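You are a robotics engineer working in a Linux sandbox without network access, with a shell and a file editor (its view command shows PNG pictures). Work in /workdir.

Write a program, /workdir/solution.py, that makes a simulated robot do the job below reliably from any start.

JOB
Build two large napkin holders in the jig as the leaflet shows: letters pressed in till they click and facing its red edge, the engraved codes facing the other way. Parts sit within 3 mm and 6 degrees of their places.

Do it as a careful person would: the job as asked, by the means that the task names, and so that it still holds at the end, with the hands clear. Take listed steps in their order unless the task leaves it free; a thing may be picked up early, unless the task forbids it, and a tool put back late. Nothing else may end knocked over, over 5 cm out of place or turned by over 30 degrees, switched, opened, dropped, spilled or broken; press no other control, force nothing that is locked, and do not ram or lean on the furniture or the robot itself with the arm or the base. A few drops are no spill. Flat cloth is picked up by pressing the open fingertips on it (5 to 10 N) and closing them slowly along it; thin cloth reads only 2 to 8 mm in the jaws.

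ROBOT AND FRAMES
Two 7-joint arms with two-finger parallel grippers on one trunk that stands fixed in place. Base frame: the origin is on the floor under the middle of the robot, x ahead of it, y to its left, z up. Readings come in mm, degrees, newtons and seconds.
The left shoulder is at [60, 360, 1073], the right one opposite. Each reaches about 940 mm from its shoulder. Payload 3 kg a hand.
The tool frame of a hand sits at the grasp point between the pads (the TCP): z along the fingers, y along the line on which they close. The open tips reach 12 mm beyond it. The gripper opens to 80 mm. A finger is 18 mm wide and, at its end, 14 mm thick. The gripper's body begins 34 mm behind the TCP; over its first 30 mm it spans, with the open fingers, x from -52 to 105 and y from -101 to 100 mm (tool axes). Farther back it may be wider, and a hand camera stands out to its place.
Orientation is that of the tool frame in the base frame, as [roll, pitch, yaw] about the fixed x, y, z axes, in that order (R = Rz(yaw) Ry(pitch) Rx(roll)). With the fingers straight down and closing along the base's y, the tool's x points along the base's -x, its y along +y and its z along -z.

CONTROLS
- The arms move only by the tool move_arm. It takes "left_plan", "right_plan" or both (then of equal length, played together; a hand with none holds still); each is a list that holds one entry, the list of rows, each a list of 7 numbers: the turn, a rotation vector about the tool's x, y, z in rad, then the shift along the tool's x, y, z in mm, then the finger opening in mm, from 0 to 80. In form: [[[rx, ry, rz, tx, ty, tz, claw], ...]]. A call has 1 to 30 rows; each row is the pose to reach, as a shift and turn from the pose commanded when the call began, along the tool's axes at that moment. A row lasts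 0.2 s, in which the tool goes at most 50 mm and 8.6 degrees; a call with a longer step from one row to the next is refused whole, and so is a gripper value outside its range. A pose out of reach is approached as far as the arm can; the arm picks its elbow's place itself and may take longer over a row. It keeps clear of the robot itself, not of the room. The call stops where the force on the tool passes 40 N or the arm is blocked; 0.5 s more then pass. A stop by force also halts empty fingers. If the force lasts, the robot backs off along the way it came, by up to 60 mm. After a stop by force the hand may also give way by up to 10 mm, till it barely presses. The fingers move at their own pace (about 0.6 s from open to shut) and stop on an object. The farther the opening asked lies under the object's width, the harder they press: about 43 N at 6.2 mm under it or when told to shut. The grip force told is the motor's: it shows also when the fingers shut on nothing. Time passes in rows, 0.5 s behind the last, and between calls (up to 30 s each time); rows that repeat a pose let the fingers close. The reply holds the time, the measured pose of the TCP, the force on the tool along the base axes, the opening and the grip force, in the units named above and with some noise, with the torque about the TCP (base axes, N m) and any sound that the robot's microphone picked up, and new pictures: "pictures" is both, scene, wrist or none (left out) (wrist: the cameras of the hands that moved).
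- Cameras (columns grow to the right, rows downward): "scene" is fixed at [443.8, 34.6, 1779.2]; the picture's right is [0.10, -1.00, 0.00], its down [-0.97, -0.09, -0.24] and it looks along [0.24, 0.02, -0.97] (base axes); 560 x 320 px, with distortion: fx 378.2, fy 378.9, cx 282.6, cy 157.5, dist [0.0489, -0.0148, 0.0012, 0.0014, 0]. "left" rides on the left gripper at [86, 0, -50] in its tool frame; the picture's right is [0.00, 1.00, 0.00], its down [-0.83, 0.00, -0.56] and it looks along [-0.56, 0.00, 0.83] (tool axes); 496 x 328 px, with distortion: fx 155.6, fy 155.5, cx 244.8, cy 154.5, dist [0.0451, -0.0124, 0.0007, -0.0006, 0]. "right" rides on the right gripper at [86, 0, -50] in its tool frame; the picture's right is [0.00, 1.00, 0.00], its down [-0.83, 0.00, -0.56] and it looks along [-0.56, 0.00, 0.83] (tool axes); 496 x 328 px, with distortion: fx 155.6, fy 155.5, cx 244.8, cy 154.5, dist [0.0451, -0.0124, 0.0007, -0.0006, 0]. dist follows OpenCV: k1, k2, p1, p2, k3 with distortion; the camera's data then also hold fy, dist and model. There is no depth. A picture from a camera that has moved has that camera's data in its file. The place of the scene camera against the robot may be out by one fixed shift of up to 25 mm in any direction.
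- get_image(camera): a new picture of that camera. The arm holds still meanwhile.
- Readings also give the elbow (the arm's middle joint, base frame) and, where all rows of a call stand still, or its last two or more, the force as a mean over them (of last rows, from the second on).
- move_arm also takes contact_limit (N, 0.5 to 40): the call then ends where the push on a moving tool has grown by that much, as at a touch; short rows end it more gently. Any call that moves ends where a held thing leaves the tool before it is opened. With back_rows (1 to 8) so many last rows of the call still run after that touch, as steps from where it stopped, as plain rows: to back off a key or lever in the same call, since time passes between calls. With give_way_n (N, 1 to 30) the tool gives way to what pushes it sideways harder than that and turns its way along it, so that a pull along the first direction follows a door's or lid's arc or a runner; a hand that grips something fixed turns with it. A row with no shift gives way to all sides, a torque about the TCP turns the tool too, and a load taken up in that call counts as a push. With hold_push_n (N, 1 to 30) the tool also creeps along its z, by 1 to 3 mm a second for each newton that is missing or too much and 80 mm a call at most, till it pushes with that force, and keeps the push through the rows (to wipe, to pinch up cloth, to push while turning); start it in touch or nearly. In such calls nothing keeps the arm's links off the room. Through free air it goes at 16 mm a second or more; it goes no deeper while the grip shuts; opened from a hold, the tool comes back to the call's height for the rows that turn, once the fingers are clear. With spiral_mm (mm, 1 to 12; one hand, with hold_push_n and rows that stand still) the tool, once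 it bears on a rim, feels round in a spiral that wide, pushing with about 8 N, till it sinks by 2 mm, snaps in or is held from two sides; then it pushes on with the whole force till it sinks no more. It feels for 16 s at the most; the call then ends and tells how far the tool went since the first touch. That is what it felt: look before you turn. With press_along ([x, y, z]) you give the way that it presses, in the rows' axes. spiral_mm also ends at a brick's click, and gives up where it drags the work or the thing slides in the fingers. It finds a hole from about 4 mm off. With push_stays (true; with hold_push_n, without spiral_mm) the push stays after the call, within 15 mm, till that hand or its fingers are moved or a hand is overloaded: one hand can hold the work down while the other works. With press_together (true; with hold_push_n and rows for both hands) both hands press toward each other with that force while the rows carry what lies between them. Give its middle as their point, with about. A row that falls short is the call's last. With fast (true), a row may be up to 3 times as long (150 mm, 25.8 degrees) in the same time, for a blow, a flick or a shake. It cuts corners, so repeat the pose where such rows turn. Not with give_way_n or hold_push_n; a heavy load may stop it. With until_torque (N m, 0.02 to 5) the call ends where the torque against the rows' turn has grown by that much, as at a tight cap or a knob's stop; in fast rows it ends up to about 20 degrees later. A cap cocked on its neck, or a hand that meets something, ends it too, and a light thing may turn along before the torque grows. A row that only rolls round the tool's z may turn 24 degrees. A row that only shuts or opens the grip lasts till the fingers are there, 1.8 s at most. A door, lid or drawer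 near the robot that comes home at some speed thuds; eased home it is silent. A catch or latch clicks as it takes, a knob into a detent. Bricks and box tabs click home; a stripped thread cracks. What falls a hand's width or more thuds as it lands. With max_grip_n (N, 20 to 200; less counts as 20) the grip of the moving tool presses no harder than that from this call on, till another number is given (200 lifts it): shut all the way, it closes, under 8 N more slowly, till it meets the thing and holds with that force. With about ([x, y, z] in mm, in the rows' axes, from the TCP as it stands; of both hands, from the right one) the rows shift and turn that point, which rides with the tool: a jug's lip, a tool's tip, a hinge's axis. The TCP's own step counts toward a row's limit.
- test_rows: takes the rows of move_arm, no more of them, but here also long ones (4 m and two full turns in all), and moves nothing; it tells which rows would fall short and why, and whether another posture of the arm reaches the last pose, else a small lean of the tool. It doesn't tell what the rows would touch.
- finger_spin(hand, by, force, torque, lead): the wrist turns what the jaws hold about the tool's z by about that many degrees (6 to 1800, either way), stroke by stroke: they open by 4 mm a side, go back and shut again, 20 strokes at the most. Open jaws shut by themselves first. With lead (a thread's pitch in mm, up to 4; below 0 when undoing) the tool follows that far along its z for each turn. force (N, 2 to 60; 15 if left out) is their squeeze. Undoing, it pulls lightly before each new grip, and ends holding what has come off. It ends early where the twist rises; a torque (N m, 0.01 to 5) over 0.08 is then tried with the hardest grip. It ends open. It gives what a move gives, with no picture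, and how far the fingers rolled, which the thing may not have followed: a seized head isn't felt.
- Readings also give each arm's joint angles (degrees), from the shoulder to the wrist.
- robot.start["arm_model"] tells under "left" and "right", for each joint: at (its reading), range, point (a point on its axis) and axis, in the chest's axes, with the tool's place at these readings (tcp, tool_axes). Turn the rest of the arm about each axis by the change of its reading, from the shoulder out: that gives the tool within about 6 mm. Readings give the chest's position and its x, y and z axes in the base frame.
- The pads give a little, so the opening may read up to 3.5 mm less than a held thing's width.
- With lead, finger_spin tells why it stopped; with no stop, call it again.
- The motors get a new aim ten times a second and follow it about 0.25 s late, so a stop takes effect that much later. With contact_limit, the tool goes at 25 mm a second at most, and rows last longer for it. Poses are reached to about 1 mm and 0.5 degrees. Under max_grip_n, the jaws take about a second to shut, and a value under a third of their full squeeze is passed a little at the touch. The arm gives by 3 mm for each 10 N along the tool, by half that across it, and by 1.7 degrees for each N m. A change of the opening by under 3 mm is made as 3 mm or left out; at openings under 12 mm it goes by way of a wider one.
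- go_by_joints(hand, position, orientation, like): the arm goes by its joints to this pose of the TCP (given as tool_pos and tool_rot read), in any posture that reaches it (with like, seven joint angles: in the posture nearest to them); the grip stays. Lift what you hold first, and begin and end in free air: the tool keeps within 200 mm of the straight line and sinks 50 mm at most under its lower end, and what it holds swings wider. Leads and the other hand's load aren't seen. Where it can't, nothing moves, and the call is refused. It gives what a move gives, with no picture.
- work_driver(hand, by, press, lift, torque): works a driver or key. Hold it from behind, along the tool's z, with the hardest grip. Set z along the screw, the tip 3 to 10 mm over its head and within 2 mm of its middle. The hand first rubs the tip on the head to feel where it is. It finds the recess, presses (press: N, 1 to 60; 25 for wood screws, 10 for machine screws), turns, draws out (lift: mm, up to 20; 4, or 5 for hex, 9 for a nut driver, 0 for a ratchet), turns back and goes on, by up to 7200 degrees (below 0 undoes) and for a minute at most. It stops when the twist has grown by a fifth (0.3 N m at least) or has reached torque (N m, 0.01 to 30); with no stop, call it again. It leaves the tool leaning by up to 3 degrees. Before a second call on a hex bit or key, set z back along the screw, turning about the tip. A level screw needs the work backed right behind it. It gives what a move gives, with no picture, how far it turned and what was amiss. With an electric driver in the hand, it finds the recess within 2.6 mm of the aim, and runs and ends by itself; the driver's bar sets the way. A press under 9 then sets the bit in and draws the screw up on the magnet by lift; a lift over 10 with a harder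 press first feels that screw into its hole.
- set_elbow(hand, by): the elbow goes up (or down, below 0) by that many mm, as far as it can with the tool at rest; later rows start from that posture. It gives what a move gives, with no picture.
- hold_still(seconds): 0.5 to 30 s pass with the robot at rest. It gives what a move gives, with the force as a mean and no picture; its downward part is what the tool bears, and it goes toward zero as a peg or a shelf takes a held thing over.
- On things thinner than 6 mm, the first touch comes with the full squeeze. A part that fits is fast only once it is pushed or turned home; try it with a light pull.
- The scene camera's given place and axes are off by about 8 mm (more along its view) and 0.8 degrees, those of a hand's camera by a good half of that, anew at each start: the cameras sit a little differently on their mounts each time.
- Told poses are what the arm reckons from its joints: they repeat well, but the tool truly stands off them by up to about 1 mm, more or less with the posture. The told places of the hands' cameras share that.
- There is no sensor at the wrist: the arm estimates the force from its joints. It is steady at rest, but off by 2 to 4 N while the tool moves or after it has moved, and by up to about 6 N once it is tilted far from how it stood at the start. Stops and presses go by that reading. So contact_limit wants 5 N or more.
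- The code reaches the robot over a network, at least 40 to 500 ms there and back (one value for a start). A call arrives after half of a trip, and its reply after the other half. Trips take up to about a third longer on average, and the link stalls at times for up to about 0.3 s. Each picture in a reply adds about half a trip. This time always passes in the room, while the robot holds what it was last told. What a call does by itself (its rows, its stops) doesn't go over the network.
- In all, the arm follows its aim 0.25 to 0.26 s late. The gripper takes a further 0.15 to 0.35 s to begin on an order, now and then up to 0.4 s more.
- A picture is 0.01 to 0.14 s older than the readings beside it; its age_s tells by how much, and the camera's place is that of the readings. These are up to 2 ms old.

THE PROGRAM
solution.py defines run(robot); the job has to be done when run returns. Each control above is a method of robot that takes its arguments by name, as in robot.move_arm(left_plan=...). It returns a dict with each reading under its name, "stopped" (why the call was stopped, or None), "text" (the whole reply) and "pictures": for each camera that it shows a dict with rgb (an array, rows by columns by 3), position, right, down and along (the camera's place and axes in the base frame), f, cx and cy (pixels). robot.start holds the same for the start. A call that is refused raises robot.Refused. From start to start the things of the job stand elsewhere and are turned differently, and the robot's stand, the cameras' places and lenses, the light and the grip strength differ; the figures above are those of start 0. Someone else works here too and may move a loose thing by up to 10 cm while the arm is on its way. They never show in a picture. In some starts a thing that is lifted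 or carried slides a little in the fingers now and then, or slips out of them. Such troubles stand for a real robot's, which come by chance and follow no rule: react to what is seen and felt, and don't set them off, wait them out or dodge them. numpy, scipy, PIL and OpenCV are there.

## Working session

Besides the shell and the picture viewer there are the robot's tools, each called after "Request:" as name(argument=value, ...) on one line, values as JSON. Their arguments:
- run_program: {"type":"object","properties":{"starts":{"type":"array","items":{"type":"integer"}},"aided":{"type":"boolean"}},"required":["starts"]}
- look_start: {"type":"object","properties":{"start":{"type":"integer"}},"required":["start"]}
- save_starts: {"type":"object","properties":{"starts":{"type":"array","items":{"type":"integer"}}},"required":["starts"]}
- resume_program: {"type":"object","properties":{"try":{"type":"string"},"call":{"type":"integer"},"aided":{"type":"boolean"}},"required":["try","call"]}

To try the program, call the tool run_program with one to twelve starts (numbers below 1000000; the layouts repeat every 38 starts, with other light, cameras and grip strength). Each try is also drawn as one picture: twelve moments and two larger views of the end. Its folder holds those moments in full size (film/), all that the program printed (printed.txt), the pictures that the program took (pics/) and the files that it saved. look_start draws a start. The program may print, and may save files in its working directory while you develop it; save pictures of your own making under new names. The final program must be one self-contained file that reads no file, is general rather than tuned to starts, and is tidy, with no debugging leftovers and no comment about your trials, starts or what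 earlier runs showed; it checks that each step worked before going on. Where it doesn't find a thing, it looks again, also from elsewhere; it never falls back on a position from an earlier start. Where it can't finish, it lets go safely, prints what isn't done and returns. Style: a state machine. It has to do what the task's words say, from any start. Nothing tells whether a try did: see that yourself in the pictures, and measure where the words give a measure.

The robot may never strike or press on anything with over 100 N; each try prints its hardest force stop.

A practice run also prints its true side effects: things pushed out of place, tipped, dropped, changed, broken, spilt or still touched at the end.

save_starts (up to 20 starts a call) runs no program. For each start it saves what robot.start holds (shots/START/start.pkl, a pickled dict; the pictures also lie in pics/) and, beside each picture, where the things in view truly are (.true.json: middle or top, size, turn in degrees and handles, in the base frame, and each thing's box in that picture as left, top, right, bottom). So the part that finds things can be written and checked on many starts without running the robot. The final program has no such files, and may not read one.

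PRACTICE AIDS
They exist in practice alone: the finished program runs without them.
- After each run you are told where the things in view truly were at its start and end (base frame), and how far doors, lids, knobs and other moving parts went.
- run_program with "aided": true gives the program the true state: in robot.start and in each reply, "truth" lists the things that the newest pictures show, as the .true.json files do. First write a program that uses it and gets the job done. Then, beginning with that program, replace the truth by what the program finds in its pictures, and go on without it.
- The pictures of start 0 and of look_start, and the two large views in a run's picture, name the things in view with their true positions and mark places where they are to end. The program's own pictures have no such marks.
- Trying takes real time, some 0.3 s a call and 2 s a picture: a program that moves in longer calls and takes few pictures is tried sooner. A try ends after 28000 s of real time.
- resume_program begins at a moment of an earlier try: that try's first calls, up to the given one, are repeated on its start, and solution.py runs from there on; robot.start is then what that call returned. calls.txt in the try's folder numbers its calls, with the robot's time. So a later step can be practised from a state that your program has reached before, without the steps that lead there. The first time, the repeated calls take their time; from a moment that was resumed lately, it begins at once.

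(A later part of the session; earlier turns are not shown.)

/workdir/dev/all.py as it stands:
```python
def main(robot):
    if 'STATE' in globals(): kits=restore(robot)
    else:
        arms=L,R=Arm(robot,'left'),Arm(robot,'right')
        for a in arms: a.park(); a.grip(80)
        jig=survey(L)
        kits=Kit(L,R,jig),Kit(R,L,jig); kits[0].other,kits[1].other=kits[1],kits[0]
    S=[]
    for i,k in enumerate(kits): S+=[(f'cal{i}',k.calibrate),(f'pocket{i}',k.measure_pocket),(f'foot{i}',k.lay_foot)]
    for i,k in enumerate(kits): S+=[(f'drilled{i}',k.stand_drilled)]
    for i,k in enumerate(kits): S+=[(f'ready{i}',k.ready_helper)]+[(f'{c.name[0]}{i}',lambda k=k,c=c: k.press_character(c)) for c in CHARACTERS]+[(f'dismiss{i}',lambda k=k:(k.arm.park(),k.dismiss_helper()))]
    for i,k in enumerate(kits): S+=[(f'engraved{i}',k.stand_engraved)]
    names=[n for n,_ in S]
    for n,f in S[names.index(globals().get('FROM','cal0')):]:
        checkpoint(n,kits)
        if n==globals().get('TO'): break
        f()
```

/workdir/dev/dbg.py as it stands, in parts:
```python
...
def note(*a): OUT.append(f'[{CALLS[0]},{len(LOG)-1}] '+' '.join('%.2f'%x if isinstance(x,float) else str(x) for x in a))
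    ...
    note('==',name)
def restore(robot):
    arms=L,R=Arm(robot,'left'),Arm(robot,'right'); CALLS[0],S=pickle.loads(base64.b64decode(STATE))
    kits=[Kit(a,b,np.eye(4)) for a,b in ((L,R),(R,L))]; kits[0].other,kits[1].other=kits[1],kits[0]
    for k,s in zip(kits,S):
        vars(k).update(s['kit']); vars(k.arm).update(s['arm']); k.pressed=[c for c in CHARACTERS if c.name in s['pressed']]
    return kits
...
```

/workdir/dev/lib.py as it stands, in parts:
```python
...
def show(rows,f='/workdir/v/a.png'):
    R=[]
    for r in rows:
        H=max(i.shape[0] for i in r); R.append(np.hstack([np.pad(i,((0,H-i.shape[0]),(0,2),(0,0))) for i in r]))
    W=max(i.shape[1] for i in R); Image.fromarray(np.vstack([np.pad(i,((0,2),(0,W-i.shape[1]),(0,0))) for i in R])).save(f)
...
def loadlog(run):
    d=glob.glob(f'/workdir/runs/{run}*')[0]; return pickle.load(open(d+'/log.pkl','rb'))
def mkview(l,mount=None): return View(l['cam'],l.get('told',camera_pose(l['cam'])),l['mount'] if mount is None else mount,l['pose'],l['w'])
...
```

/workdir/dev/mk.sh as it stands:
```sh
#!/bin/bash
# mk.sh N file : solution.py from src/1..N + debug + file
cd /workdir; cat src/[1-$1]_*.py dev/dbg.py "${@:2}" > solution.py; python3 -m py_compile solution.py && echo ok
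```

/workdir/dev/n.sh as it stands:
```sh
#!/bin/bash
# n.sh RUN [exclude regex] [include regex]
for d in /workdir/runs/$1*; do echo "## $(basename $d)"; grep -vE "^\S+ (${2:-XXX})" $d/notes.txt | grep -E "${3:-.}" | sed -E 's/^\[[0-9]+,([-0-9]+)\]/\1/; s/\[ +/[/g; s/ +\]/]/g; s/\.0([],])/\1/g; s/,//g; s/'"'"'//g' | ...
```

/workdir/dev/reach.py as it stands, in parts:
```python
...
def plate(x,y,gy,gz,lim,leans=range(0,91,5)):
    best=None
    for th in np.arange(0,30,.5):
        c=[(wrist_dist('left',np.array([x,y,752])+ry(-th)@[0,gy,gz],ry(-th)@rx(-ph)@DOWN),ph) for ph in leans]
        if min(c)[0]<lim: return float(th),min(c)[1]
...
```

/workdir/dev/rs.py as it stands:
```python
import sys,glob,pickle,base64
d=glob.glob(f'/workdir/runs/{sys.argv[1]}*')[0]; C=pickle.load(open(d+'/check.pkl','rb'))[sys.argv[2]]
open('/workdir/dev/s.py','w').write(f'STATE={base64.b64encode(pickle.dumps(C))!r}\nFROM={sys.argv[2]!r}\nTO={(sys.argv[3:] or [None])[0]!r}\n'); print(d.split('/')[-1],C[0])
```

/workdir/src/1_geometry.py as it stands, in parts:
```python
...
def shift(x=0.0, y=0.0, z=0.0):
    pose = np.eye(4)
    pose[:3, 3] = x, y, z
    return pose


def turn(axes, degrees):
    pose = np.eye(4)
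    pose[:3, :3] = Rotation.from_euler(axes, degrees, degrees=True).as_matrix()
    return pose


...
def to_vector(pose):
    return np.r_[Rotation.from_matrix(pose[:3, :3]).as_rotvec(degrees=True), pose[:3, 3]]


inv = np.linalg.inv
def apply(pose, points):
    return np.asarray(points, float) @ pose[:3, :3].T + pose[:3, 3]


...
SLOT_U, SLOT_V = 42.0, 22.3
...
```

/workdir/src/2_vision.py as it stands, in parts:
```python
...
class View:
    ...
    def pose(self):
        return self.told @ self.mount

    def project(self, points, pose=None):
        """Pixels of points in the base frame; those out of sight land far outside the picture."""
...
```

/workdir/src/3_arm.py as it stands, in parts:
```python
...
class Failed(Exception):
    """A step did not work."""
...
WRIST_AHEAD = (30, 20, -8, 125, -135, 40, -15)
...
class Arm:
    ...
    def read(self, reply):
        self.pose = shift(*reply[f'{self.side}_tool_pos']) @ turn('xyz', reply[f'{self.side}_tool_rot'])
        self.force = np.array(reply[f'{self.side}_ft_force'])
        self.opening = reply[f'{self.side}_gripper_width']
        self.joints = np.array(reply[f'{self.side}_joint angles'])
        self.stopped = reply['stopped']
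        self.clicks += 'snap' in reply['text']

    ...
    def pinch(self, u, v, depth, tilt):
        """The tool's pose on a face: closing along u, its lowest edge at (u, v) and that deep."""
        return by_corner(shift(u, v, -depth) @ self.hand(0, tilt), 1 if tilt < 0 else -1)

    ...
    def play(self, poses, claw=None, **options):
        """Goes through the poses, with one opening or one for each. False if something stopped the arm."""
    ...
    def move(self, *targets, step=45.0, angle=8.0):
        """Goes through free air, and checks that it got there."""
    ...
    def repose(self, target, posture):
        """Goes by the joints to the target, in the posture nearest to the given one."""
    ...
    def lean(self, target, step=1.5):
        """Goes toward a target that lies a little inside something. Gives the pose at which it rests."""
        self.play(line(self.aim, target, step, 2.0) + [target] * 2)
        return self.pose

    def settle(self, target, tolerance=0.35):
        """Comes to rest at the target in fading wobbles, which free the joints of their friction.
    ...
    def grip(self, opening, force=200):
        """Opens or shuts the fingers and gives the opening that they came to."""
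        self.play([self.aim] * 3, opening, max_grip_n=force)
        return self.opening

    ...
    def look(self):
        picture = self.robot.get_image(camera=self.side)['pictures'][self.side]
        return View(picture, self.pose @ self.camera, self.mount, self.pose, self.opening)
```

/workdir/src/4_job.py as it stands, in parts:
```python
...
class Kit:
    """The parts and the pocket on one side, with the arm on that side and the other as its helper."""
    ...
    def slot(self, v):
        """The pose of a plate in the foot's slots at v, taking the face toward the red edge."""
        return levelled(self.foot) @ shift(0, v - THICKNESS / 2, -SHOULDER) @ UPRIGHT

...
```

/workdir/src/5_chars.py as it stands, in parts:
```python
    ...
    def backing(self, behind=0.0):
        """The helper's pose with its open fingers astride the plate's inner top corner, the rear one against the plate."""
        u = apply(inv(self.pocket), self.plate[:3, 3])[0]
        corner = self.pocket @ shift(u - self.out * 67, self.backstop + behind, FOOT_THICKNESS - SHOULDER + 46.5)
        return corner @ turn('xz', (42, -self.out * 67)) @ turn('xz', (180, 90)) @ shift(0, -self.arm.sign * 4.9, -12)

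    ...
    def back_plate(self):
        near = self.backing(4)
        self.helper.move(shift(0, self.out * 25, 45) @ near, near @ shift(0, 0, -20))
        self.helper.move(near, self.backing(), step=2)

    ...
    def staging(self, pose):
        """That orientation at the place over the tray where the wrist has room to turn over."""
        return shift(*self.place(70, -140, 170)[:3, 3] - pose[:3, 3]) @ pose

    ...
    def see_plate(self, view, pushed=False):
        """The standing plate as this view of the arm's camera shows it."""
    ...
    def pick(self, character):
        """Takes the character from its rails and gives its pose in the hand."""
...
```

```bash
cd /workdir; W=190 dev/n.sh 057_start36 'settle|mount|pocket|find|held|q |touch|in hand' . | sed -n '14,200p' | tail -42;  W=190 dev/n.sh 057_start20 'settle|mount|pocket|find|held|q |touch' . | tail -24
```

```text
80 push 3 6 10 12 16 17 w -3.00 click 
81 plate [-0.9 0.21 -0.13 -0.38 1.66 -1.54] 3 0.49
81 now [1.13 -10.99 6.] [1.54 -11.45 6.85] 0.00 [-16.9 5.6 6.6] hand [-0. 0. 0.] helper [0.5 -0.2 0.4] 15.00 [2. 0.9 -1.9]
82 end [(eight [680 74 785] -90 90) ( five [680 51 785] -90 90) (eight [680 29 785] -90 90)] 1
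82 == K0
84 K [0.58 0.49 0.45 0.08 -0.02 0.16] 0.96 0.98
84 grip [0. 0. -0.04 -0.22 0.03 -0.2] 26.40 1.00
87 plate [-0.19 -0.23 0.31 0.69 1.36 -1.01] 2 0.96
88 plate [0.2 -0.25 0.24 0.41 1.13 -1.] 3 0.60
89 before 0.00 0.00 [0. 0. 0.] [(eight [680 29 785] -90 90)]
90 plate [-2.54 -0.82 0.07 0.96 1.13 -2.24] 2 0.62
90 now [0.41 0.24 7.56] [-0.1 -0.27 9.89] 25.60 [-7.1 0. 3.6] hand [-0.28 0.38 -0.] helper [1. -0.3 0.3] 15.00 [3.1 0.4 -0.1]
91 plate [-3.13 -0.89 0.14 1.36 1.16 -2.42] 2 0.59
91 now [0.83 0.67 6.09] [-0.05 0.14 8.83] 25.60 [-5.3 0.9 2.] hand [-0.29 0.4 -0.] helper [1. -0.5 0.3] 15.00 [3.2 0.1 -0.1]
92 plate [-0.16 -0.61 0.17 0.63 1.31 -0.18] 3 0.60
93 before -1.50 0.00 [0. 0. 0.] [(eight [679 29 785] -91 90)]
94 plate [-2.73 -0.96 0.07 1.19 1.26 -2.22] 2 0.62
94 now [-1.36 0.17 7.73] [-1.86 -0.27 10.73] 25.60 [-7.3 1.9 2.6] hand [-0.25 0.47 -0.01] helper [1.1 -0.5 0.2] 15.00 [3.7 0. -0.1]
95 plate [-2.93 -0.86 0.11 1.4 1.22 -2.12] 2 0.61
95 now [-0.99 -0.32 7.7] [-1.71 -0.74 10.61] 25.60 [-5.6 0.9 1.8] hand [-0.29 0.53 -0.] helper [1.1 -0.7 0.2] 14.80 [3.4 -0.7 -0.2]
96 plate [0.05 -0.64 0.21 1.05 1.25 -0.29] 3 0.60
97 before 1.50 0.00 [0. 0. 0.] [(eight [679 28 785] -91 90)]
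98 plate [-2.42 -1.07 0.12 1.03 1.6 -1.91] 2 0.61
98 now [1.44 0.17 7.74] [1.52 -0.63 10.27] 25.60 [-6.7 2.5 3.3] hand [-0.25 0.58 -0.01] helper [0.9 -0.4 0.4] 15.00 [0.9 -0.7 0.6]
99 plate [-2.41 -0.8 0.15 1.19 1.65 -1.58] 2 0.60
99 now [1.54 0.28 7.52] [1.42 -0.53 9.65] 25.60 [-5.7 1.9 2.8] hand [-0.23 0.71 -0.] helper [0.9 -0.7 0.4] 15.00 [0.4 -1.6 1.]
100 plate [0.28 -0.92 0.2 1.26 1.53 -0.08] 3 0.61
101 before 0.00 -1.50 [0. 0. 0.] [(eight [679 28 785] -91 90)]
102 plate [-2.24 -0.98 0.11 1.03 1.57 -2.3] 2 0.60
102 now [0.09 -1.9 7.04] [0.35 -2.37 9.98] 25.60 [-7.9 2.1 0.6] hand [-0.36 0.43 -0.] helper [1.5 -0.5 0.3] 15.20 [3.3 -0.7 1.]
103 plate [-2.41 -0.89 0.14 1.2 1.71 -2.14] 2 0.61
103 now [0.2 -1.92 7.05] [0.28 -2.55 9.86] 25.60 [-6.5 -0.3 -3.2] hand [-0.3 0.45 -0.] helper [1.5 -0.6 0.5] 15.20 [2.8 -0.8 1.5]
104 plate [-0.1 -0.83 0.23 0.83 1.39 0.13] 3 0.57
105 before 0.00 1.50 [0. 0. 0.] [(eight [679 28 785] -91 90)]
106 plate [-1.73 -0.93 0.23 0.48 1.46 -1.67] 2 0.62
106 now [-0.28 0.92 6.29] [0.12 0.61 8.67] 25.60 [-4.1 -1.1 -0.8] hand [-0.34 0.64 -0.] helper [0.2 0. 0.4] 14.60 [0. -0.4 0.5]
107 plate [-2.19 -0.96 0.33 0.77 1.32 -1.92] 3 0.61
107 now [-0.41 0.79 4.84] [-0.26 0.64 7.62] 25.60 [-3.9 0. 1.5] hand [-0.42 0.65 0.] helper [0.5 0. 0.2] 14.60 [0. -1.9 1.]
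107 CHAR FAILED K the K did not find its holes
107 ! move_arm stopped in row 2 (right hand): the force on the tool passed its limit at 40 N (the readings are from after the stop); the commanded pose is now the measured one
107 MOVE FAILED target [617. 74. 881.2 1.6 -81.2 177.3] at [632.9 76.9 865.2 -2.4 -81.8 -178.6] q [55.3 40.5 -17.7 124.8 -137.6 78.8 -2.5]
107 FAILED the left arm did not get to its pose (stopped in row 2 (right hand): the force on the tool passed its limit at 40 N (the readings are from after the stop); the commanded pose is n
76 plate [0.04 -0.13 -0.01 -0.42 0.87 -0.38] 7 0.66
77 before 1.50 0.00 [0.19 -0.09 0.16] [(eight [773 26 784] -90 91)]
78 plate [-0.04 -0.11 -0.11 -0.42 1.01 -0.58] 3 0.55
78 now [2.18 0.37 9.75] [2.2 0.26 9.94] 17.80 [-4.6 0.7 0.1] hand [-0. -0. -0.13] helper [0.1 -0.1 0.1] 14.60 [0.2 0.6 0.5]
79 plate [-0.45 -0.03 0.03 -0.64 1.02 -0.42] 3 0.57
79 now [2.49 -0.13 9.35] [2.69 -0.37 9.33] 17.80 [-4.9 -0.3 1.2] hand [0. -0. 0.41] helper [0.2 -0.2 -0.1] 14.90 [0.7 0. -0.2]
80 in hand [0. -0. 0. -0. -0. 0.35] 0.71 17.80
80 plate [-0.12 -0.05 -0.05 -1.04 1. -0.29] 7 0.68
81 before 0.00 -1.50 [0.19 -0.09 0.16] [(eight [773 29 783] -90 90)]
82 plate [-0.39 -0.07 -0.12 -0.94 1.04 -1.] 3 0.59
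82 now [0.2 -0.99 8.86] [0.11 -1.04 9.5] 17.80 [-12.2 2.8 1.8] hand [0. -0. 0.45] helper [0.3 -0.3 0.1] 14.90 [2.5 -0.9 -0.7]
83 plate [-0.15 0.03 -0.06 -0.98 0.95 -0.65] 3 0.57
83 now [0.19 -1.07 9.06] [0.11 -1.02 9.44] 17.80 [-6. 1.4 -0.2] hand [0. 0. 0.55] helper [-0.1 -0.2 0.] 14.60 [0.8 -1.6 -0.3]
84 in hand [-0. 0. -0. 0. -0. 0.44] 0.71 17.80
84 plate [0.04 -0.02 -0.02 -1.22 0.72 -0.13] 8 0.64
85 before 0.00 1.50 [0.19 -0.09 0.16] [(eight [772 29 785] -90 91)]
86 plate [-0. -0.01 -0.01 -0.98 1.14 -0.09] 4 0.55
86 now [0.04 1.48 9.46] [-0.2 1.05 9.42] 17.80 [-1. 0.8 -0.6] hand [0. -0. 0.52] helper [-0.2 0. 0.] 14.40 [1.2 -0.1 0.8]
87 plate [0.16 -0.05 -0.03 -1.32 0.95 -0.42] 3 0.63
87 now [0.05 1.3 8.36] [0.15 1.08 8.67] 17.80 [-3.4 1.7 -0.5] hand [-0. -0. 0.15] helper [-0.1 -0.1 0.2] 14.40 [2.1 -0.4 0.8]
87 CHAR FAILED right 8 the right 8 did not find its holes
87 ! move_arm stopped in row 2 (right hand): the force on the tool passed its limit at 40 N (the readings are from after the stop) (hand on the other arm); the commanded pose is now the meas
87 MOVE FAILED target [712.2 28.8 842.7 -179.9 -61.7 -0.3] at [716.3 28.4 837.8 180. -62. -0.3] q [37.7 43.8 -10.3 97.4 -124.8 27.5 -30.4]
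87 FAILED the left arm did not get to its pose (stopped in row 2 (right hand): the force on the tool passed its limit at 40 N (the readings are from after the stop) (hand on the other arm); 
```

```bash
cd /workdir; W=170 dev/n.sh 057_start20 'settle|mount|pocket|find|held|q ' . | sed -n '8,42p'; W=170 dev/n.sh 057_start36 'settle|mount|pocket|find|held|q |plate' . | sed -n '8,48p'
```

```text
31 == foot1
35 down 1.00 0.00 0.00 [-0.06 -0.08 0.75 -0.34 -0.1 -0.01] [0. -0.8 6.9]
36 == drilled0
42 plate [-0.31 -0.13 -0.52 -0.14 -0.46 1.4] 0.57 10 foot [-1.12 0.48 -0.86 0.56 0. 0.15] 0.98
42 insert 0.00 0.00 [-0.1 -0.11 -0.25 -0.08 -0.12 0.09] [-1.7 0.2 6.]
43 standing [0.24 0.22 -0.43 -0.12 -0.29 0.1] 0.68 10
43 == drilled1
49 plate [1.19 0.04 -0.27 -0.09 0.11 0.06] 0.53 10 foot [0.89 -0.14 -0.36 0.74 0.2 -0.05] 0.95
49 insert 0.00 0.00 [-0.12 0.56 0.02 -0.16 0.11 -0.26] [0.3 -0.7 5.6]
50 standing [-0.43 0.77 0.43 0.13 0.25 -0.1] 0.71 10
50 == ready0
50 == l0
52 left 8 [0.11 -0.07 -0.27 -0.04 -0.05 0.17] 0.93 0.90
52 touch 0.54 [-4.4 1.3 7.5]
52 grip [-0.2 -0.09 0.04 -0.17 -0.13 -0.07] 19.20 0.20
53 in hand [-0. -0. 0. -0. -0. -0.42] 1.00
54 in hand [-0. -0. 0. -0. 0. -0.38] 1.00
55 in hand [0. -0. 0. -0. 0. 2.37] 0.32
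55 plate [-0.31 -0.26 -0.03 -0.3 0.83 -0.36] 9 0.60
56 plate [0.78 -0.29 -0.05 -0.43 0.81 0.73] 9 0.59
57 in hand [0. 0. -0. 0. 0. -0.06] 0.21 17.80
57 plate [-0.06 -0.26 -0.06 -0.39 1.04 -0.16] 10 0.73
58 before 0.00 0.00 [0. 0. 0.] [(eight [774 74 785] -90 92)]
59 plate [-0.52 -0.43 -0.09 -0.34 0.94 -0.55] 7 0.58
59 now [0.15 -0.39 7.8] [0.13 -0.37 8.16] 17.80 [-7. 0.1 2.5] hand [0. -0. 0.51] helper [0.1 -0.2 0.4] 14.90 [1. -1.3 0.1]
60 plate [-0.42 -0.32 -0.13 -0.42 0.78 -0.47] 6 0.59
60 now [0.14 -0.28 6.4] [0.19 -0.09 6.66] 17.80 [-5.6 0.7 1.2] hand [-0. -0. -0.29] helper [0. -0.1 0.2] 14.60 [0.2 -0.7 -0.8]
60 push 8 11 12 14 17 20 w -3.50 click 
61 plate [-1.44 -0.42 -0.07 -0. 1.12 -1.68] 5 0.57
61 now [0.55 0.1 3.7] [0.19 -0.11 5.] 18.00 [-20.3 4.8 3.1] hand [-0. -0. 0.87] helper [1.4 -0.7 0.2] 15.60 [5.7 -0.7 -1.8]
62 end [(eight [780 74 785] -91 90)] 1
62 == r0
64 right 8 [0.38 0.03 -0.32 0.12 -0.01 0.19] 0.92 0.89
64 touch 0.49 [-3.9 0.6 8.7]
64 grip [-0.1 0.18 -0.08 -0.15 0.02 0.22] 19.20 0.10
31 == foot1
35 down 1.00 0.00 0.00 [-0.19 -0.58 1.17 -0.5 -0.08 0.03] [-2.5 0.6 7.1]
36 == drilled0
42 insert 0.00 0.00 [0.08 0.45 -0.13 -0.08 0.01 0.1] [-1.6 -0.1 8.7]
43 standing [0. -0.09 -0.62 -0.08 0.48 0.05] 0.65 10
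43 == drilled1
49 insert 0.00 0.00 [-0.23 0.65 -0.4 -0.08 -0.14 -0.16] [-3.8 -1.5 7.]
50 standing [-0.46 0.4 -0.31 0.11 -0.22 0.02] 0.53 10
50 == ready0
50 == l0
52 left 8 [0.07 0.27 0.48 0.3 -0.02 0.08] 0.90 0.82
52 touch 0.04 [-5.2 2.5 10.6]
52 grip [0. 0.09 0.04 -0.21 -0.23 0.1] 19.20 0.30
53 in hand [-0. -0. 0. -0. -0. -0.35] 1.00
54 in hand [-0. -0. 0. -0. -0. -0.38] 1.00
55 in hand [0. -0. -0. -0. -0. 0.] 0.00
57 in hand [0. -0. -0. 0. 0. 0.] 0.00 17.80
58 before 0.00 0.00 [0. 0. 0.] [(eight [673 74 785] -90 90)]
59 now [-0.19 -0.16 6.25] [0.07 -0.02 6.76] 17.80 [-4. 0.8 -0.1] hand [0. 0. 0.] helper [0.1 -0.1 0.1] 14.40 [2. -2.8 -1.3]
59 push 8 7 12 14 14 w -2.00 click 
60 now [0.23 -0. 3.74] [0.04 -0.02 5.33] 17.60 [-14.4 2.6 4.] hand [-0. 0. -0.] helper [1.2 -0.8 0.2] 15.00 [5.5 -3. -2.]
61 end [(eight [680 74 785] -90 90)] 1
61 == r0
63 right 8 [0.07 0.49 -0.09 0.18 -0.03 0.17] 0.87 0.86
63 touch 0.62 [-1.6 0.9 8.7]
63 grip [-0.1 0. 0.17 0.12 -0.31 0.02] 19.20 0.40
64 in hand [-0. -0. 0. -0. -0. -0.54] 1.00
65 in hand [0. -0. 0. -0. -0. -0.45] 1.00
66 in hand [0. -0. 0. 0. -0. 0.] 0.00
67 in hand [-0. -0. 0. -0. -0. -0.52] 0.50 17.80
68 before 0.00 0.00 [0.07 -0.02 0.26] [(eight [673 29 785] -90 90)]
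69 now [0.2 -0.33 6.22] [0.36 -0.31 6.69] 17.80 [-4.8 1.3 -2.1] hand [-0. -0. -0.63] helper [0.3 -0.3 0.1] 14.40 [1.1 -0.3 0.7]
69 push 10 10 14 15 18 w -2.00 click 
70 now [0.67 -0.25 4.12] [0.06 -0.57 5.33] 17.60 [-17.7 3.1 2.3] hand [-0. -0. -0.69] helper [1.6 -1.6 1.1] 15.20 [5.5 -2.7 1.4]
71 end [(eight [680 74 785] -90 90) (eight [680 29 785] -90 90)] 1
71 == 50
73 5 [0.07 0.22 0.1 0.18 0.06 -0.16] 0.84 0.81
73 touch 0.43 [-3.6 1.8 10.1]
73 grip [-0.1 0. 0.04 -0.14 0.07 0.12] 18.40 0.90
74 in hand [-0. -0. -0. 0. 0. -0.32] 1.00
75 in hand [-0. -0. -0. 0. 0. -0.29] 0.94
```

View /workdir/runs/057_start27/film.png

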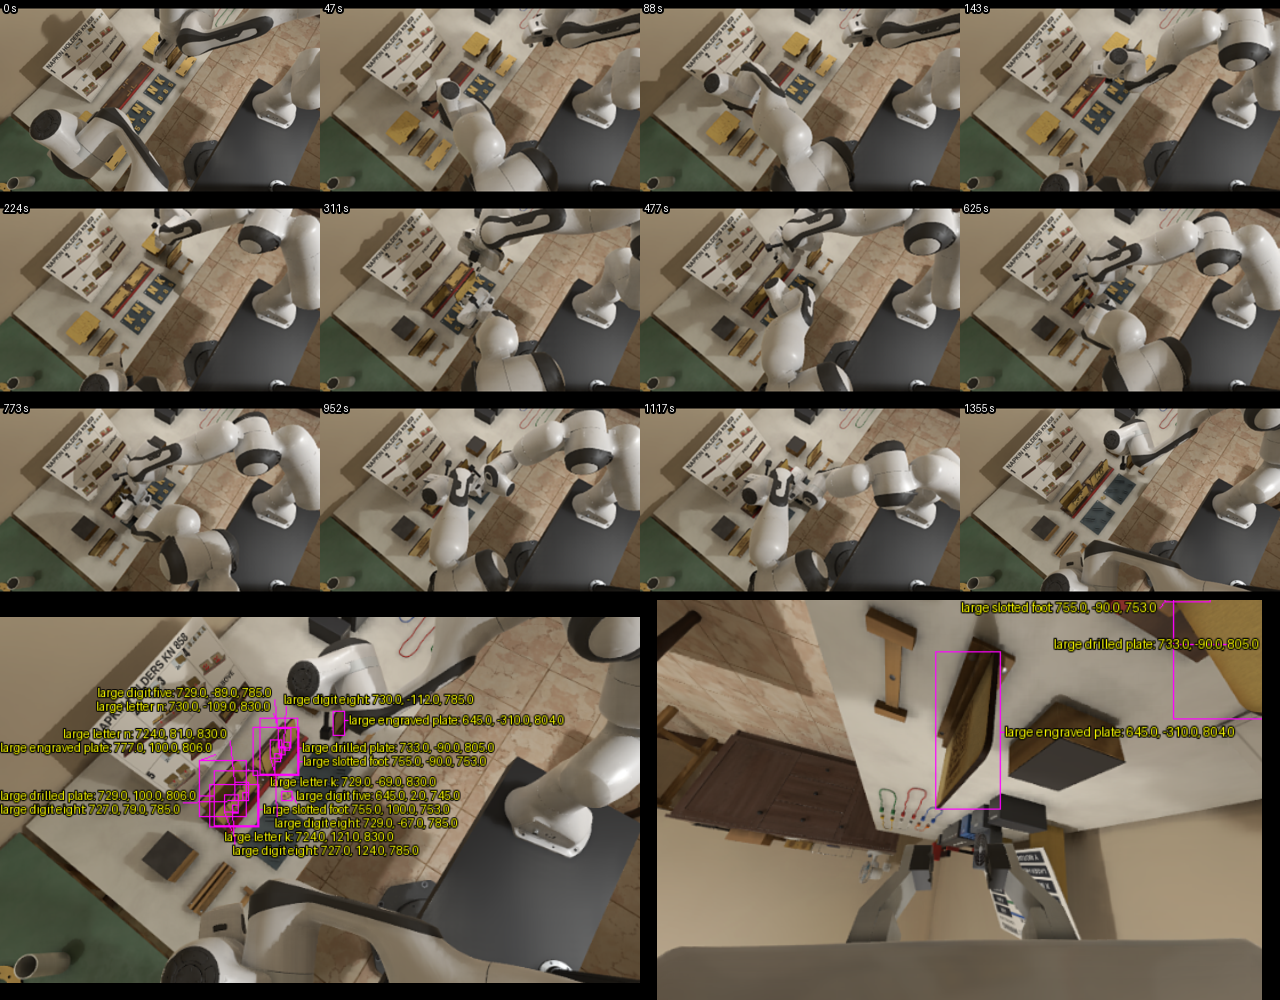

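```bash
cd /workdir; W=170 dev/n.sh 057_start20 'settle|mount|pocket|find|held|q ' . | sed -n '43,66p'; W=170 dev/n.sh 057_start36 'settle' ' plate ' | sed -n '3,18p'; grep -h settle runs/057_start*/notes.txt | cut -c1-200 | tr -s ' ' | head -12
```

```text
65 in hand [-0. -0. 0. -0. -0. -0.43] 1.00
66 in hand [-0. -0. 0. -0. 0. -0.4] 1.00
67 in hand [-0. 0. -0. 0. -0. -0.19] 0.81
67 plate [-0.32 -0.6 -0.03 -0.32 0.78 0.3] 7 0.74
68 in hand [-0. 0. -0. 0. -0. -0.19] 0.84 17.80
68 plate [-0.12 -0.48 -0.04 0.18 1.06 0.84] 8 0.64
69 before 0.00 0.00 [0.19 -0.09 0.16] [(eight [772 28 784] -91 91)]
70 plate [-0.31 -0.15 -0.03 -0.49 0.71 -0.51] 4 0.60
70 now [0.02 0.16 8.17] [0.64 0.47 9.61] 17.80 [-7.3 1.7 1.2] hand [-0. 0. -0.26] helper [0.2 -0.3 0.1] 14.90 [3.2 -1.1 -0.6]
71 plate [-0.17 -0.04 -0.09 -0.77 0.66 -0.43] 3 0.58
71 now [-0.1 0.49 7.88] [0.81 0.89 9.3] 17.80 [-4.9 1. 2.] hand [0. 0. -0.] helper [0.1 -0.3 0.1] 14.60 [2.3 -1.6 -0.2]
72 in hand [0. -0. 0. -0. 0. -0.3] 0.21 17.80
72 plate [0.01 0.03 -0.05 -0.72 0.62 -0.6] 8 0.66
73 before -1.50 0.00 [0.19 -0.09 0.16] [(eight [773 30 784] -90 88)]
74 plate [0.05 -0.16 -0.02 -0.45 0.67 -0.79] 4 0.56
74 now [-1.14 -0.26 9.83] [-1.38 -0.32 9.96] 17.80 [-5.2 -1. 1.5] hand [-0. -0. -0.03] helper [0.2 -0.2 0.] 14.60 [0.2 1.2 0.3]
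75 plate [0.1 -0.14 0.05 -0.25 0.75 -0.95] 3 0.58
75 now [-1.04 -0.16 9.73] [-1.5 -0.32 10.04] 17.80 [-7.3 -1.3 2.1] hand [-0. -0. 0.25] helper [0.2 -0.2 0.] 14.90 [0.9 1.2 0.2]
76 in hand [-0. -0. 0. -0. -0. 0.1] 0.79 17.80
76 plate [0.04 -0.13 -0.01 -0.42 0.87 -0.38] 7 0.66
77 before 1.50 0.00 [0.19 -0.09 0.16] [(eight [773 26 784] -90 91)]
78 plate [-0.04 -0.11 -0.11 -0.42 1.01 -0.58] 3 0.55
78 now [2.18 0.37 9.75] [2.2 0.26 9.94] 17.80 [-4.6 0.7 0.1] hand [-0. -0. -0.13] helper [0.1 -0.1 0.1] 14.60 [0.2 0.6 0.5]
79 plate [-0.45 -0.03 0.03 -0.64 1.02 -0.42] 3 0.57
49 plate [-0.96 0.35 -1.06 0.18 -0.2 0.03] 0.45 10 foot [1.94 1.05 0.36 0.35 0.1 -0.23] 0.97
55 plate [0.36 0.15 0.12 -0.34 0.72 -1.11] 10 0.53
56 plate [0.38 0.05 -0.02 -0.51 1.51 -0.18] 9 0.62
57 plate [0.32 0.16 -0.06 -0.46 1.52 0.02] 9 0.57
59 plate [-0.18 -0.07 -0.14 -0.67 1.29 -0.49] 6 0.60
60 plate [-1.16 -0.07 -0.07 -0.25 1.39 -1.76] 5 0.56
66 plate [0.18 -0.25 0. -0.13 1.36 -0.9] 7 0.61
67 plate [0.18 -0.08 0. -0.14 1.39 -0.43] 7 0.68
69 plate [-0.12 0.09 -0.05 -0.32 1.36 -0.88] 3 0.56
70 plate [-1.2 0.07 0.04 0.44 1.56 -1.86] 4 0.60
76 plate [-0.36 -0.44 -0.04 -0.2 1.7 -0.85] 5 0.70
77 plate [-0.21 -0.08 -0.05 0.03 1.29 -0.45] 5 0.59
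79 plate [-0.39 -0.07 -0.07 0.22 1.44 -0.75] 4 0.51
81 plate [-0.9 0.21 -0.13 -0.38 1.66 -1.54] 3 0.49
87 plate [-0.19 -0.23 0.31 0.69 1.36 -1.01] 2 0.96
88 plate [0.2 -0.25 0.24 0.41 1.13 -1.] 3 0.60
[220,49] settle [-0.1 0.1 0.7] [ 0.7 0.1 -1. ] [-0.6 0.3 0.2] [-0.4 0.1 -0.2]
[271,57] settle [0.3 0.2 0.4] [-0.3 -0. -0.2] [-0.4 -0.3 0.3] [ 0.5 0.2 -0.1] [ 0.1 -0.2 0.3] [-0. -0.1 -0.1]
[315,64] settle [-0. 0.4 0.3] [-0.3 -0.1 -0.5] [ 0.5 -0. -0.2] [ 0.5 -0.4 -0.1] [-0.3 0.2 -0.2] [-0. -0.1 -0.2]
[382,84] settle [ 0.2 -0. 0.5] [-0.2 -0. -0.3] [-0.4 0.2 0.1] [-0.2 -0. -0.1]
[267,57] settle [ 0.3 -0.1 0.4] [-0.3 0. -0.4] [-0.4 -0.1 0.3] [ 0.1 -0.2 -0.1]
[322,67] settle [-0.1 0.2 0.4] [ 0.4 0. -0.3] [ 0.1 -0.2 -0.3] [ 0.3 -0.4 -0.3] [-0.1 0.3 0.2] [ 0.1 -0.1 -0.3]
[362,73] settle [ 0.4 -0.4 -0. ] [-0.6 0.4 0.4] [ 0.1 -0. -0.4] [ 0. -0.1 0.3] [0. 0.3 0.1]
[631,125] settle [-0.4 -0. 0. ] [ 0.8 -0.3 -0.3] [-0.1 -0.2 0.3] [0.1 0.1 0.1]
[219,49] settle [-0.4 0.2 -0.7] [ 0.1 -0.3 0.7] [ 0.3 -0.3 0.7] [-0.2 0.4 -0.3]
[306,63] settle [-0. -0. -0.3] [ 0.1 -0.2 -0.4] [-0.1 0.2 0.5] [-0. 0.5 -0.2] [ 0.1 -0. 0.3] [ 0.3 0.1 -0. ]
[440,92] settle [ 0.2 -0.8 -0.2] [-0. -0. 0.7] [-0.3 0.5 -0.3] [ 0.7 0.1 -0.2] [-0.1 0.6 0.3] [ 0.1 -0.3 0.2]
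[468,100] settle [0.2 0.3 0. ] [-0.7 -0.3 0. ] [-0.3 0.1 -0.4] [ 0.1 0. -0.2]
```

```bash
cd /workdir; cat > /tmp/a.py <<'E'
exec(open('/workdir/dev/lib.py').read())
L=loadlog('057_start20')
def crop(l,s=6,c=(0,0,10),h=(26,22)):
    v=mkview(l); p=v.project(apply(l['pose'],np.array(c,float)))
    x,y=p.round().astype(int); im=v.rgb[y-h[1]:y+h[1],x-h[0]:x+h[0]]
    return np.clip(cv2.resize(im,None,fx=s,fy=s,interpolation=cv2.INTER_CUBIC)*255*1.5,0,255).astype(np.uint8)
show([[crop(L[i]) for i in (54,55,57,58)],[crop(L[i]) for i in (66,67,68,69)],[crop(L[i]) for i in (70,72,80,84)]])
for i in (54,57,66,68,69,84):
    print(i,[t for t in L[i]['truth'] if 'eight' in t['name'] and t['centre'][2]>765][-2:])
E
python3 /tmp/a.py | cut -c1-420
```

```text
54 [{'name': 'large digit eight', 'centre': [608.0, 60.0, 785.0], 'size': [20.0, 28.0, 10.0], 'yaw': -90.0, 'tilt': 0, 'foot_top_z': [780.0, 790.0]}]
57 [{'name': 'large digit eight', 'centre': [756.0, 74.0, 785.0], 'size': [20.0, 28.0, 10.0], 'yaw': -90.0, 'tilt': 93, 'foot_top_z': [770.0, 799.0]}]
66 [{'name': 'large digit eight', 'centre': [780.0, 74.0, 785.0], 'size': [20.0, 28.0, 10.0], 'yaw': -91.0, 'tilt': 90, 'foot_top_z': [771.0, 799.0]}, {'name': 'large digit eight', 'centre': [608.0, 8.0, 786.0], 'size': [20.0, 28.0, 10.0], 'yaw': -90.0, 'tilt': 0, 'foot_top_z': [781.0, 791.0]}]
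68 [{'name': 'large digit eight', 'centre': [780.0, 74.0, 785.0], 'size': [20.0, 28.0, 10.0], 'yaw': -90.0, 'tilt': 90, 'foot_top_z': [771.0, 799.0]}, {'name': 'large digit eight', 'centre': [755.0, 29.0, 784.0], 'size': [20.0, 28.0, 10.0], 'yaw': -91.0, 'tilt': 91, 'foot_top_z': [770.0, 798.0]}]
69 [{'name': 'large digit eight', 'centre': [780.0, 74.0, 785.0], 'size': [20.0, 28.0, 10.0], 'yaw': -90.0, 'tilt': 90, 'foot_top_z': [771.0, 799.0]}, {'name': 'large digit eight', 'centre': [772.0, 28.0, 784.0], 'size': [20.0, 28.0, 10.0], 'yaw': -91.0, 'tilt': 91, 'foot_top_z': [770.0, 798.0]}]
84 [{'name': 'large digit eight', 'centre': [780.0, 74.0, 785.0], 'size': [20.0, 28.0, 10.0], 'yaw': -90.0, 'tilt': 90, 'foot_top_z': [771.0, 799.0]}, {'name': 'large digit eight', 'centre': [755.0, 29.0, 784.0], 'size': [20.0, 28.0, 10.0], 'yaw': -90.0, 'tilt': 90, 'foot_top_z': [770.0, 799.0]}]
```

View /workdir/v/a.png

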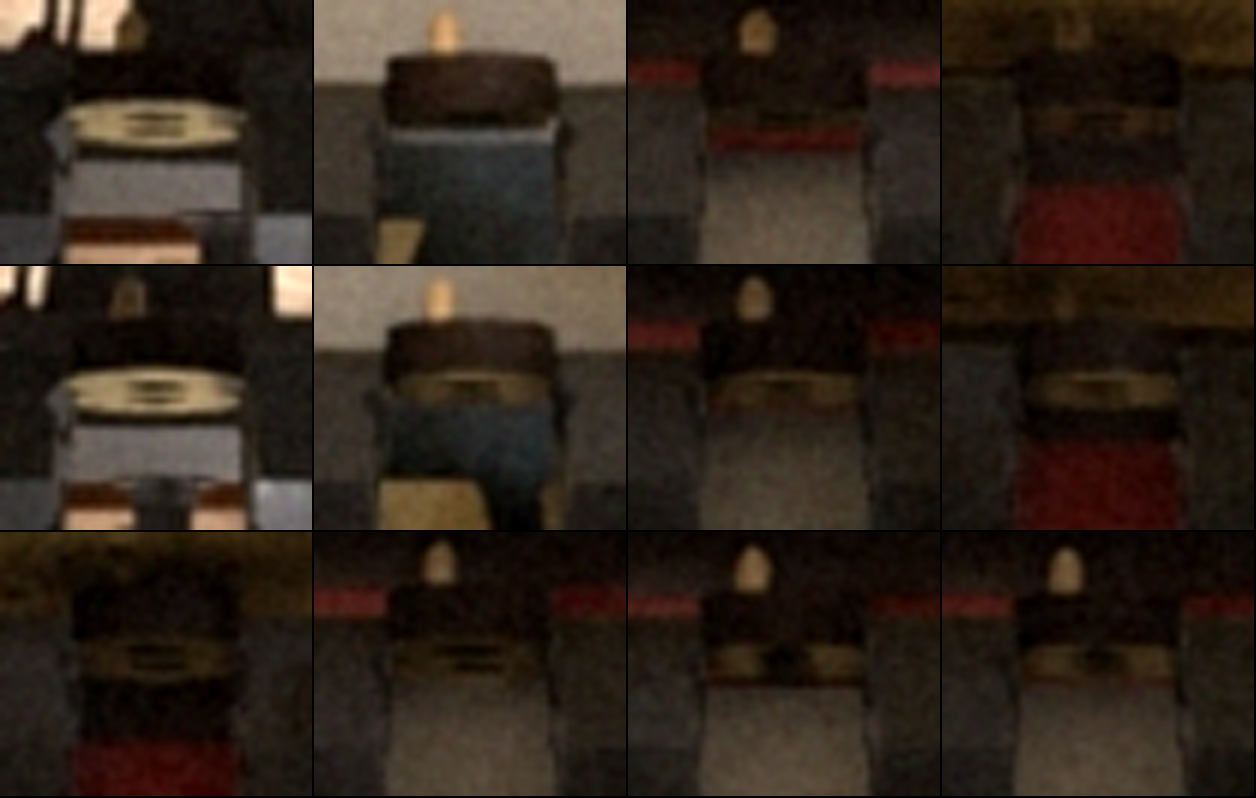

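```bash
cd /workdir; cat > dev/h1.py <<'E'
def prep(self,character):
    arm=self.arm; held=self.pick(character)
    def pose_at(w,u=0.0,v=0.0,th=0.0,pitch=character.pitch):
        pivot=shift(0,character.pinch[1])
        return self.plate@shift(*character.seat)@shift(u,v,w)@turn('z',th)@pivot@turn('x',-pitch)@inv(pivot)@inv(held)
    def seated(plate): return apply(inv(plate@shift(*character.seat))@arm.pose@held,(0,character.pinch[1],0))-(0,character.pinch[1],0)
    arm.move(self.staging(arm.aim)); arm.repose(self.staging(pose_at(70)),WRIST_AHEAD); arm.move(pose_at(70))
    self.plate=self.see_plate(arm.look()); arm.move(pose_at(50)); self.back_plate()
    for k in range(4):
        self.plate=self.see_plate(arm.look()); lean=to_vector(inv(self.slot(-SLOT_V))@self.plate)[0]
        note('lean',lean,self.backstop)
        self.backstop+=1.65*(lean-0.3) if lean>0.7 else -1.5
        self.helper.move(self.backing(),step=1)
        if lean>0.7: break
    arm.grip(0,20)
    return held,pose_at,seated
def spiral(n,R,step):
    out=[];a=0
    for k in range(n):
        r=R*min(1,(k+1)/(0.6*n),(n-1-k)/(0.25*n)); a+=min(1.2,step/max(r,.1)); out.append((r*np.cos(a),r*np.sin(a),r/R))
    return out
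def S0(arm,P): arm.play([P(w) for w in np.arange(11.5,4.9,-.5)]+[P(5)]*2)
def mk(depth,R,n,step,T,pitch=0,dw=0):
    def S(arm,P):
        arm.play([P(w,pitch=pitch) for w in np.linspace(11.5,depth,5)]+[P(depth+dw*(-1)**(k//2),u,v,T*s*np.sin(k*0.62),pitch*min(1,2*(1-k/n))) for k,(u,v,s) in enumerate(spiral(n,R,step))]+[P(6),P(5),P(5),P(5)])
    return S
CASES=[(0,0,0),(1,0,0),(-1,0,0),(0,1,0),(0,-1,0),(1,1,0),(-1,-1,0),(1,-1,0),(-1,1,0),(0,0,3),(0,0,-3),(.7,.7,3),(-.7,-.7,-3)]
def trial(self,character):
    arm=self.arm; held,pose_at,seated=prep(self,character); ts=1 if character.pinch[3]<0 else .5
    for name,S in STRATS:
        res=[]
        for du,dv,dt in CASES:
            arm.move(pose_at(14),pose_at(30),step=8); self.plate=self.see_plate(arm.look())
            P=lambda w,u=0,v=0,th=0,pitch=0: pose_at(w,u+du,v+dv,(th+dt)*ts,pitch*ts+character.pitch)
            arm.settle(P(12.5),0.6); s0=seated(self.plate); f0=arm.force
            S(arm,P); s1=seated(self.plate); now=seated(self.see_plate(arm.look(),True))
            note('T',name,du,dv,dt,s0[:2],s1,now,arm.force-f0,arm.opening)
            res.append('%.1f/%.1f'%(s1[2],now[2]))
            arm.lean(P(12),2)
        note('R',name,*res)
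    raise Failed('done')
Kit.press_character=trial
STRATS=[('S0',S0),('A',mk(7.5,1.6,40,.9,2.5)),('B',mk(7.0,1.6,40,.9,2.5,3)),('C',mk(7.5,1.6,40,.9,2.5,0,1.5))]
E
python3 dev/rs.py 057_start27 l0; dev/mk.sh 5 dev/s.py dev/h1.py dev/all.py
```

```text
057_start27 233
ok
```

Request:
resume_program(try="057_start27", call=233, aided=true)

```text
start 27: the program crashed; ended at 371 s after 0 calls; force stops 0; side effects: none; picture: runs/058_start27/film.png
truly, at the start (base frame, mm): large slotted foot middle [555.0, 320.0, 758.0], turned -90.0 degrees; large engraved plate middle [645.0, 320.0, 804.0], turned -90.0 degrees; large drilled plate middle [778.0, 320.0, 797.0], turned -90.0 degrees; large slotted foot middle [555.0, -310.0, 758.0], turned -90.0 degrees; large engraved plate middle [645.0, -310.0, 804.0], turned -90.0 degrees; large drilled plate middle [777.0, -310.0, 797.0], turned -90.0 degrees; large letter k middle [626.0, 146.0, 755.0], turned -90.0 degrees; large letter n middle [626.0, 74.0, 755.0], turned -90.0 degrees; large digit eight middle [558.0, 110.0, 755.0], turned -90.0 degrees; large digit five middle [558.0, 162.0, 755.0], turned -90.0 degrees; large digit eight middle [558.0, 58.0, 755.0], turned -90.0 degrees; large letter k middle [626.0, -136.0, 755.0], turned -90.0 degrees; large letter n middle [626.0, -64.0, 755.0], turned -90.0 degrees; large digit eight middle [558.0, -48.0, 755.0], turned -90.0 degrees; large digit five middle [558.0, -152.0, 755.0], turned -90.0 degrees; large digit eight middle [558.0, -100.0, 755.0], turned -90.0 degrees
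truly, at the end (base frame, mm): large slotted foot middle [754.0, 100.0, 753.0], turned -90.0 degrees; large engraved plate middle [645.0, 320.0, 804.0], turned -90.0 degrees; large drilled plate middle [733.0, -91.0, 805.0], turned -90.0 degrees; large slotted foot middle [755.0, -91.0, 753.0], turned -90.0 degrees; large engraved plate middle [645.0, -310.0, 804.0], turned -90.0 degrees; large drilled plate middle [732.0, 100.0, 805.0], turned -90.0 degrees; large letter k middle [626.0, 146.0, 755.0], turned -90.0 degrees; large letter n middle [626.0, 74.0, 755.0], turned -90.0 degrees; large digit eight middle [558.0, 110.0, 755.0], turned -90.0 degrees; large digit five middle [558.0, 162.0, 755.0], turned -90.0 degrees; large digit eight middle [558.0, 58.0, 755.0], turned -90.0 degrees; large letter k middle [626.0, -136.0, 755.0], turned -90.0 degrees; large letter n middle [626.0, -64.0, 755.0], turned -90.0 degrees; large digit eight middle [558.0, -48.0, 755.0], turned -90.0 degrees; large digit five middle [558.0, -152.0, 755.0], turned -90.0 degrees; large digit eight middle [558.0, -100.0, 755.0], turned -90.0 degrees
Traceback (most recent call last):
  File "solution.py", line 1135, in run
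    try: main(Counting(robot)); print('ALL DONE')
         ~~~~^^^^^^^^^^^^^^^^^
  File "solution.py", line 1186, in main
    if 'STATE' in globals(): kits=restore(robot)
                                  ~~~~~~~^^^^^^^
  File "solution.py", line 1129, in restore
    arms=L,R=Arm(robot,'left'),Arm(robot,'right'); CALLS[0],S=pickle.loads(base64.b64decode(STATE))
             ~~~^^^^^^^^^^^^^^
  File "solution.py", line 444, in __init__
    self.camera = inv(self.pose) @ camera_pose(robot.start['pictures'][side])
                                               ~~~~~~~~~~~~~~~~~~~~~~~^^^^^^
KeyError: 'left'
```

```bash
cd /workdir; python3 - <<'E'
s=open('dev/dbg.py').read()
s=s.replace("def restore(robot):\n","def restore(robot):\n    robot.start['pictures']={h:dict(position=[0,0,0],right=[1,0,0],down=[0,1,0],along=[0,0,1]) for h in ('left','right')}\n")
open('dev/dbg.py','w').write(s)
E
dev/mk.sh 5 dev/s.py dev/h1.py dev/all.py
```

```text
ok
```

Request:
resume_program(try="057_start27", call=233, aided=true)

```text
start 27: the program ran to its end; ended at 1405 s after 430 calls; force stops 0; side effects: none; picture: runs/059_start27/film.png
truly, at the start (base frame, mm): large slotted foot middle [555.0, 320.0, 758.0], turned -90.0 degrees; large engraved plate middle [645.0, 320.0, 804.0], turned -90.0 degrees; large drilled plate middle [778.0, 320.0, 797.0], turned -90.0 degrees; large slotted foot middle [555.0, -310.0, 758.0], turned -90.0 degrees; large engraved plate middle [645.0, -310.0, 804.0], turned -90.0 degrees; large drilled plate middle [777.0, -310.0, 797.0], turned -90.0 degrees; large letter k middle [626.0, 146.0, 755.0], turned -90.0 degrees; large letter n middle [626.0, 74.0, 755.0], turned -90.0 degrees; large digit eight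 middle [558.0, 110.0, 755.0], turned -90.0 degrees; large digit five middle [558.0, 162.0, 755.0], turned -90.0 degrees; large digit eight middle [558.0, 58.0, 755.0], turned -90.0 degrees; large letter k middle [626.0, -136.0, 755.0], turned -90.0 degrees; large letter n middle [626.0, -64.0, 755.0], turned -90.0 degrees; large digit eight middle [558.0, -48.0, 755.0], turned -90.0 degrees; large digit five middle [558.0, -152.0, 755.0], turned -90.0 degrees; large digit eight middle [558.0, -100.0, 755.0], turned -90.0 degrees
truly, at the end (base frame, mm): large slotted foot middle [755.0, 100.0, 753.0], turned -90.0 degrees; large engraved plate middle [645.0, 320.0, 804.0], turned -90.0 degrees; large drilled plate middle [733.0, -91.0, 805.0], turned -90.0 degrees; large slotted foot middle [755.0, -91.0, 753.0], turned -90.0 degrees; large drilled plate middle [733.0, 100.0, 805.0], turned -91.0 degrees; large digit eight middle [717.0, 104.0, 759.0], turned 86.0 degrees; large letter k middle [626.0, -136.0, 755.0], turned -90.0 degrees; large letter n middle [626.0, -64.0, 755.0], turned -90.0 degrees; large digit eight middle [558.0, -48.0, 755.0], turned -90.0 degrees; large digit five middle [558.0, -152.0, 755.0], turned -90.0 degrees; large digit eight middle [558.0, -100.0, 755.0], turned -90.0 degrees; napkin holder leaflet middle [985.0, -1.0, 873.0], turned -85.0 degrees
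[662,109] T C -0.70 -0.70 -3 [-0.48 -0.67] [-0.29 -0.57  5.03] [-0.56 -0.09  4.76] [-1.9  0.  -1.3] 0.40
[663,109] R C 4.6/4.3 4.5/4.6 4.8/5.2 5.4/5.4 5.4/5.5 5.0/4.7 5.0/5.0 5.1/5.4 5.3/5.3 5.2/5.5 4.9/4.8 5.2/5.3 5.0/4.8
[663,109] FAILED done
```

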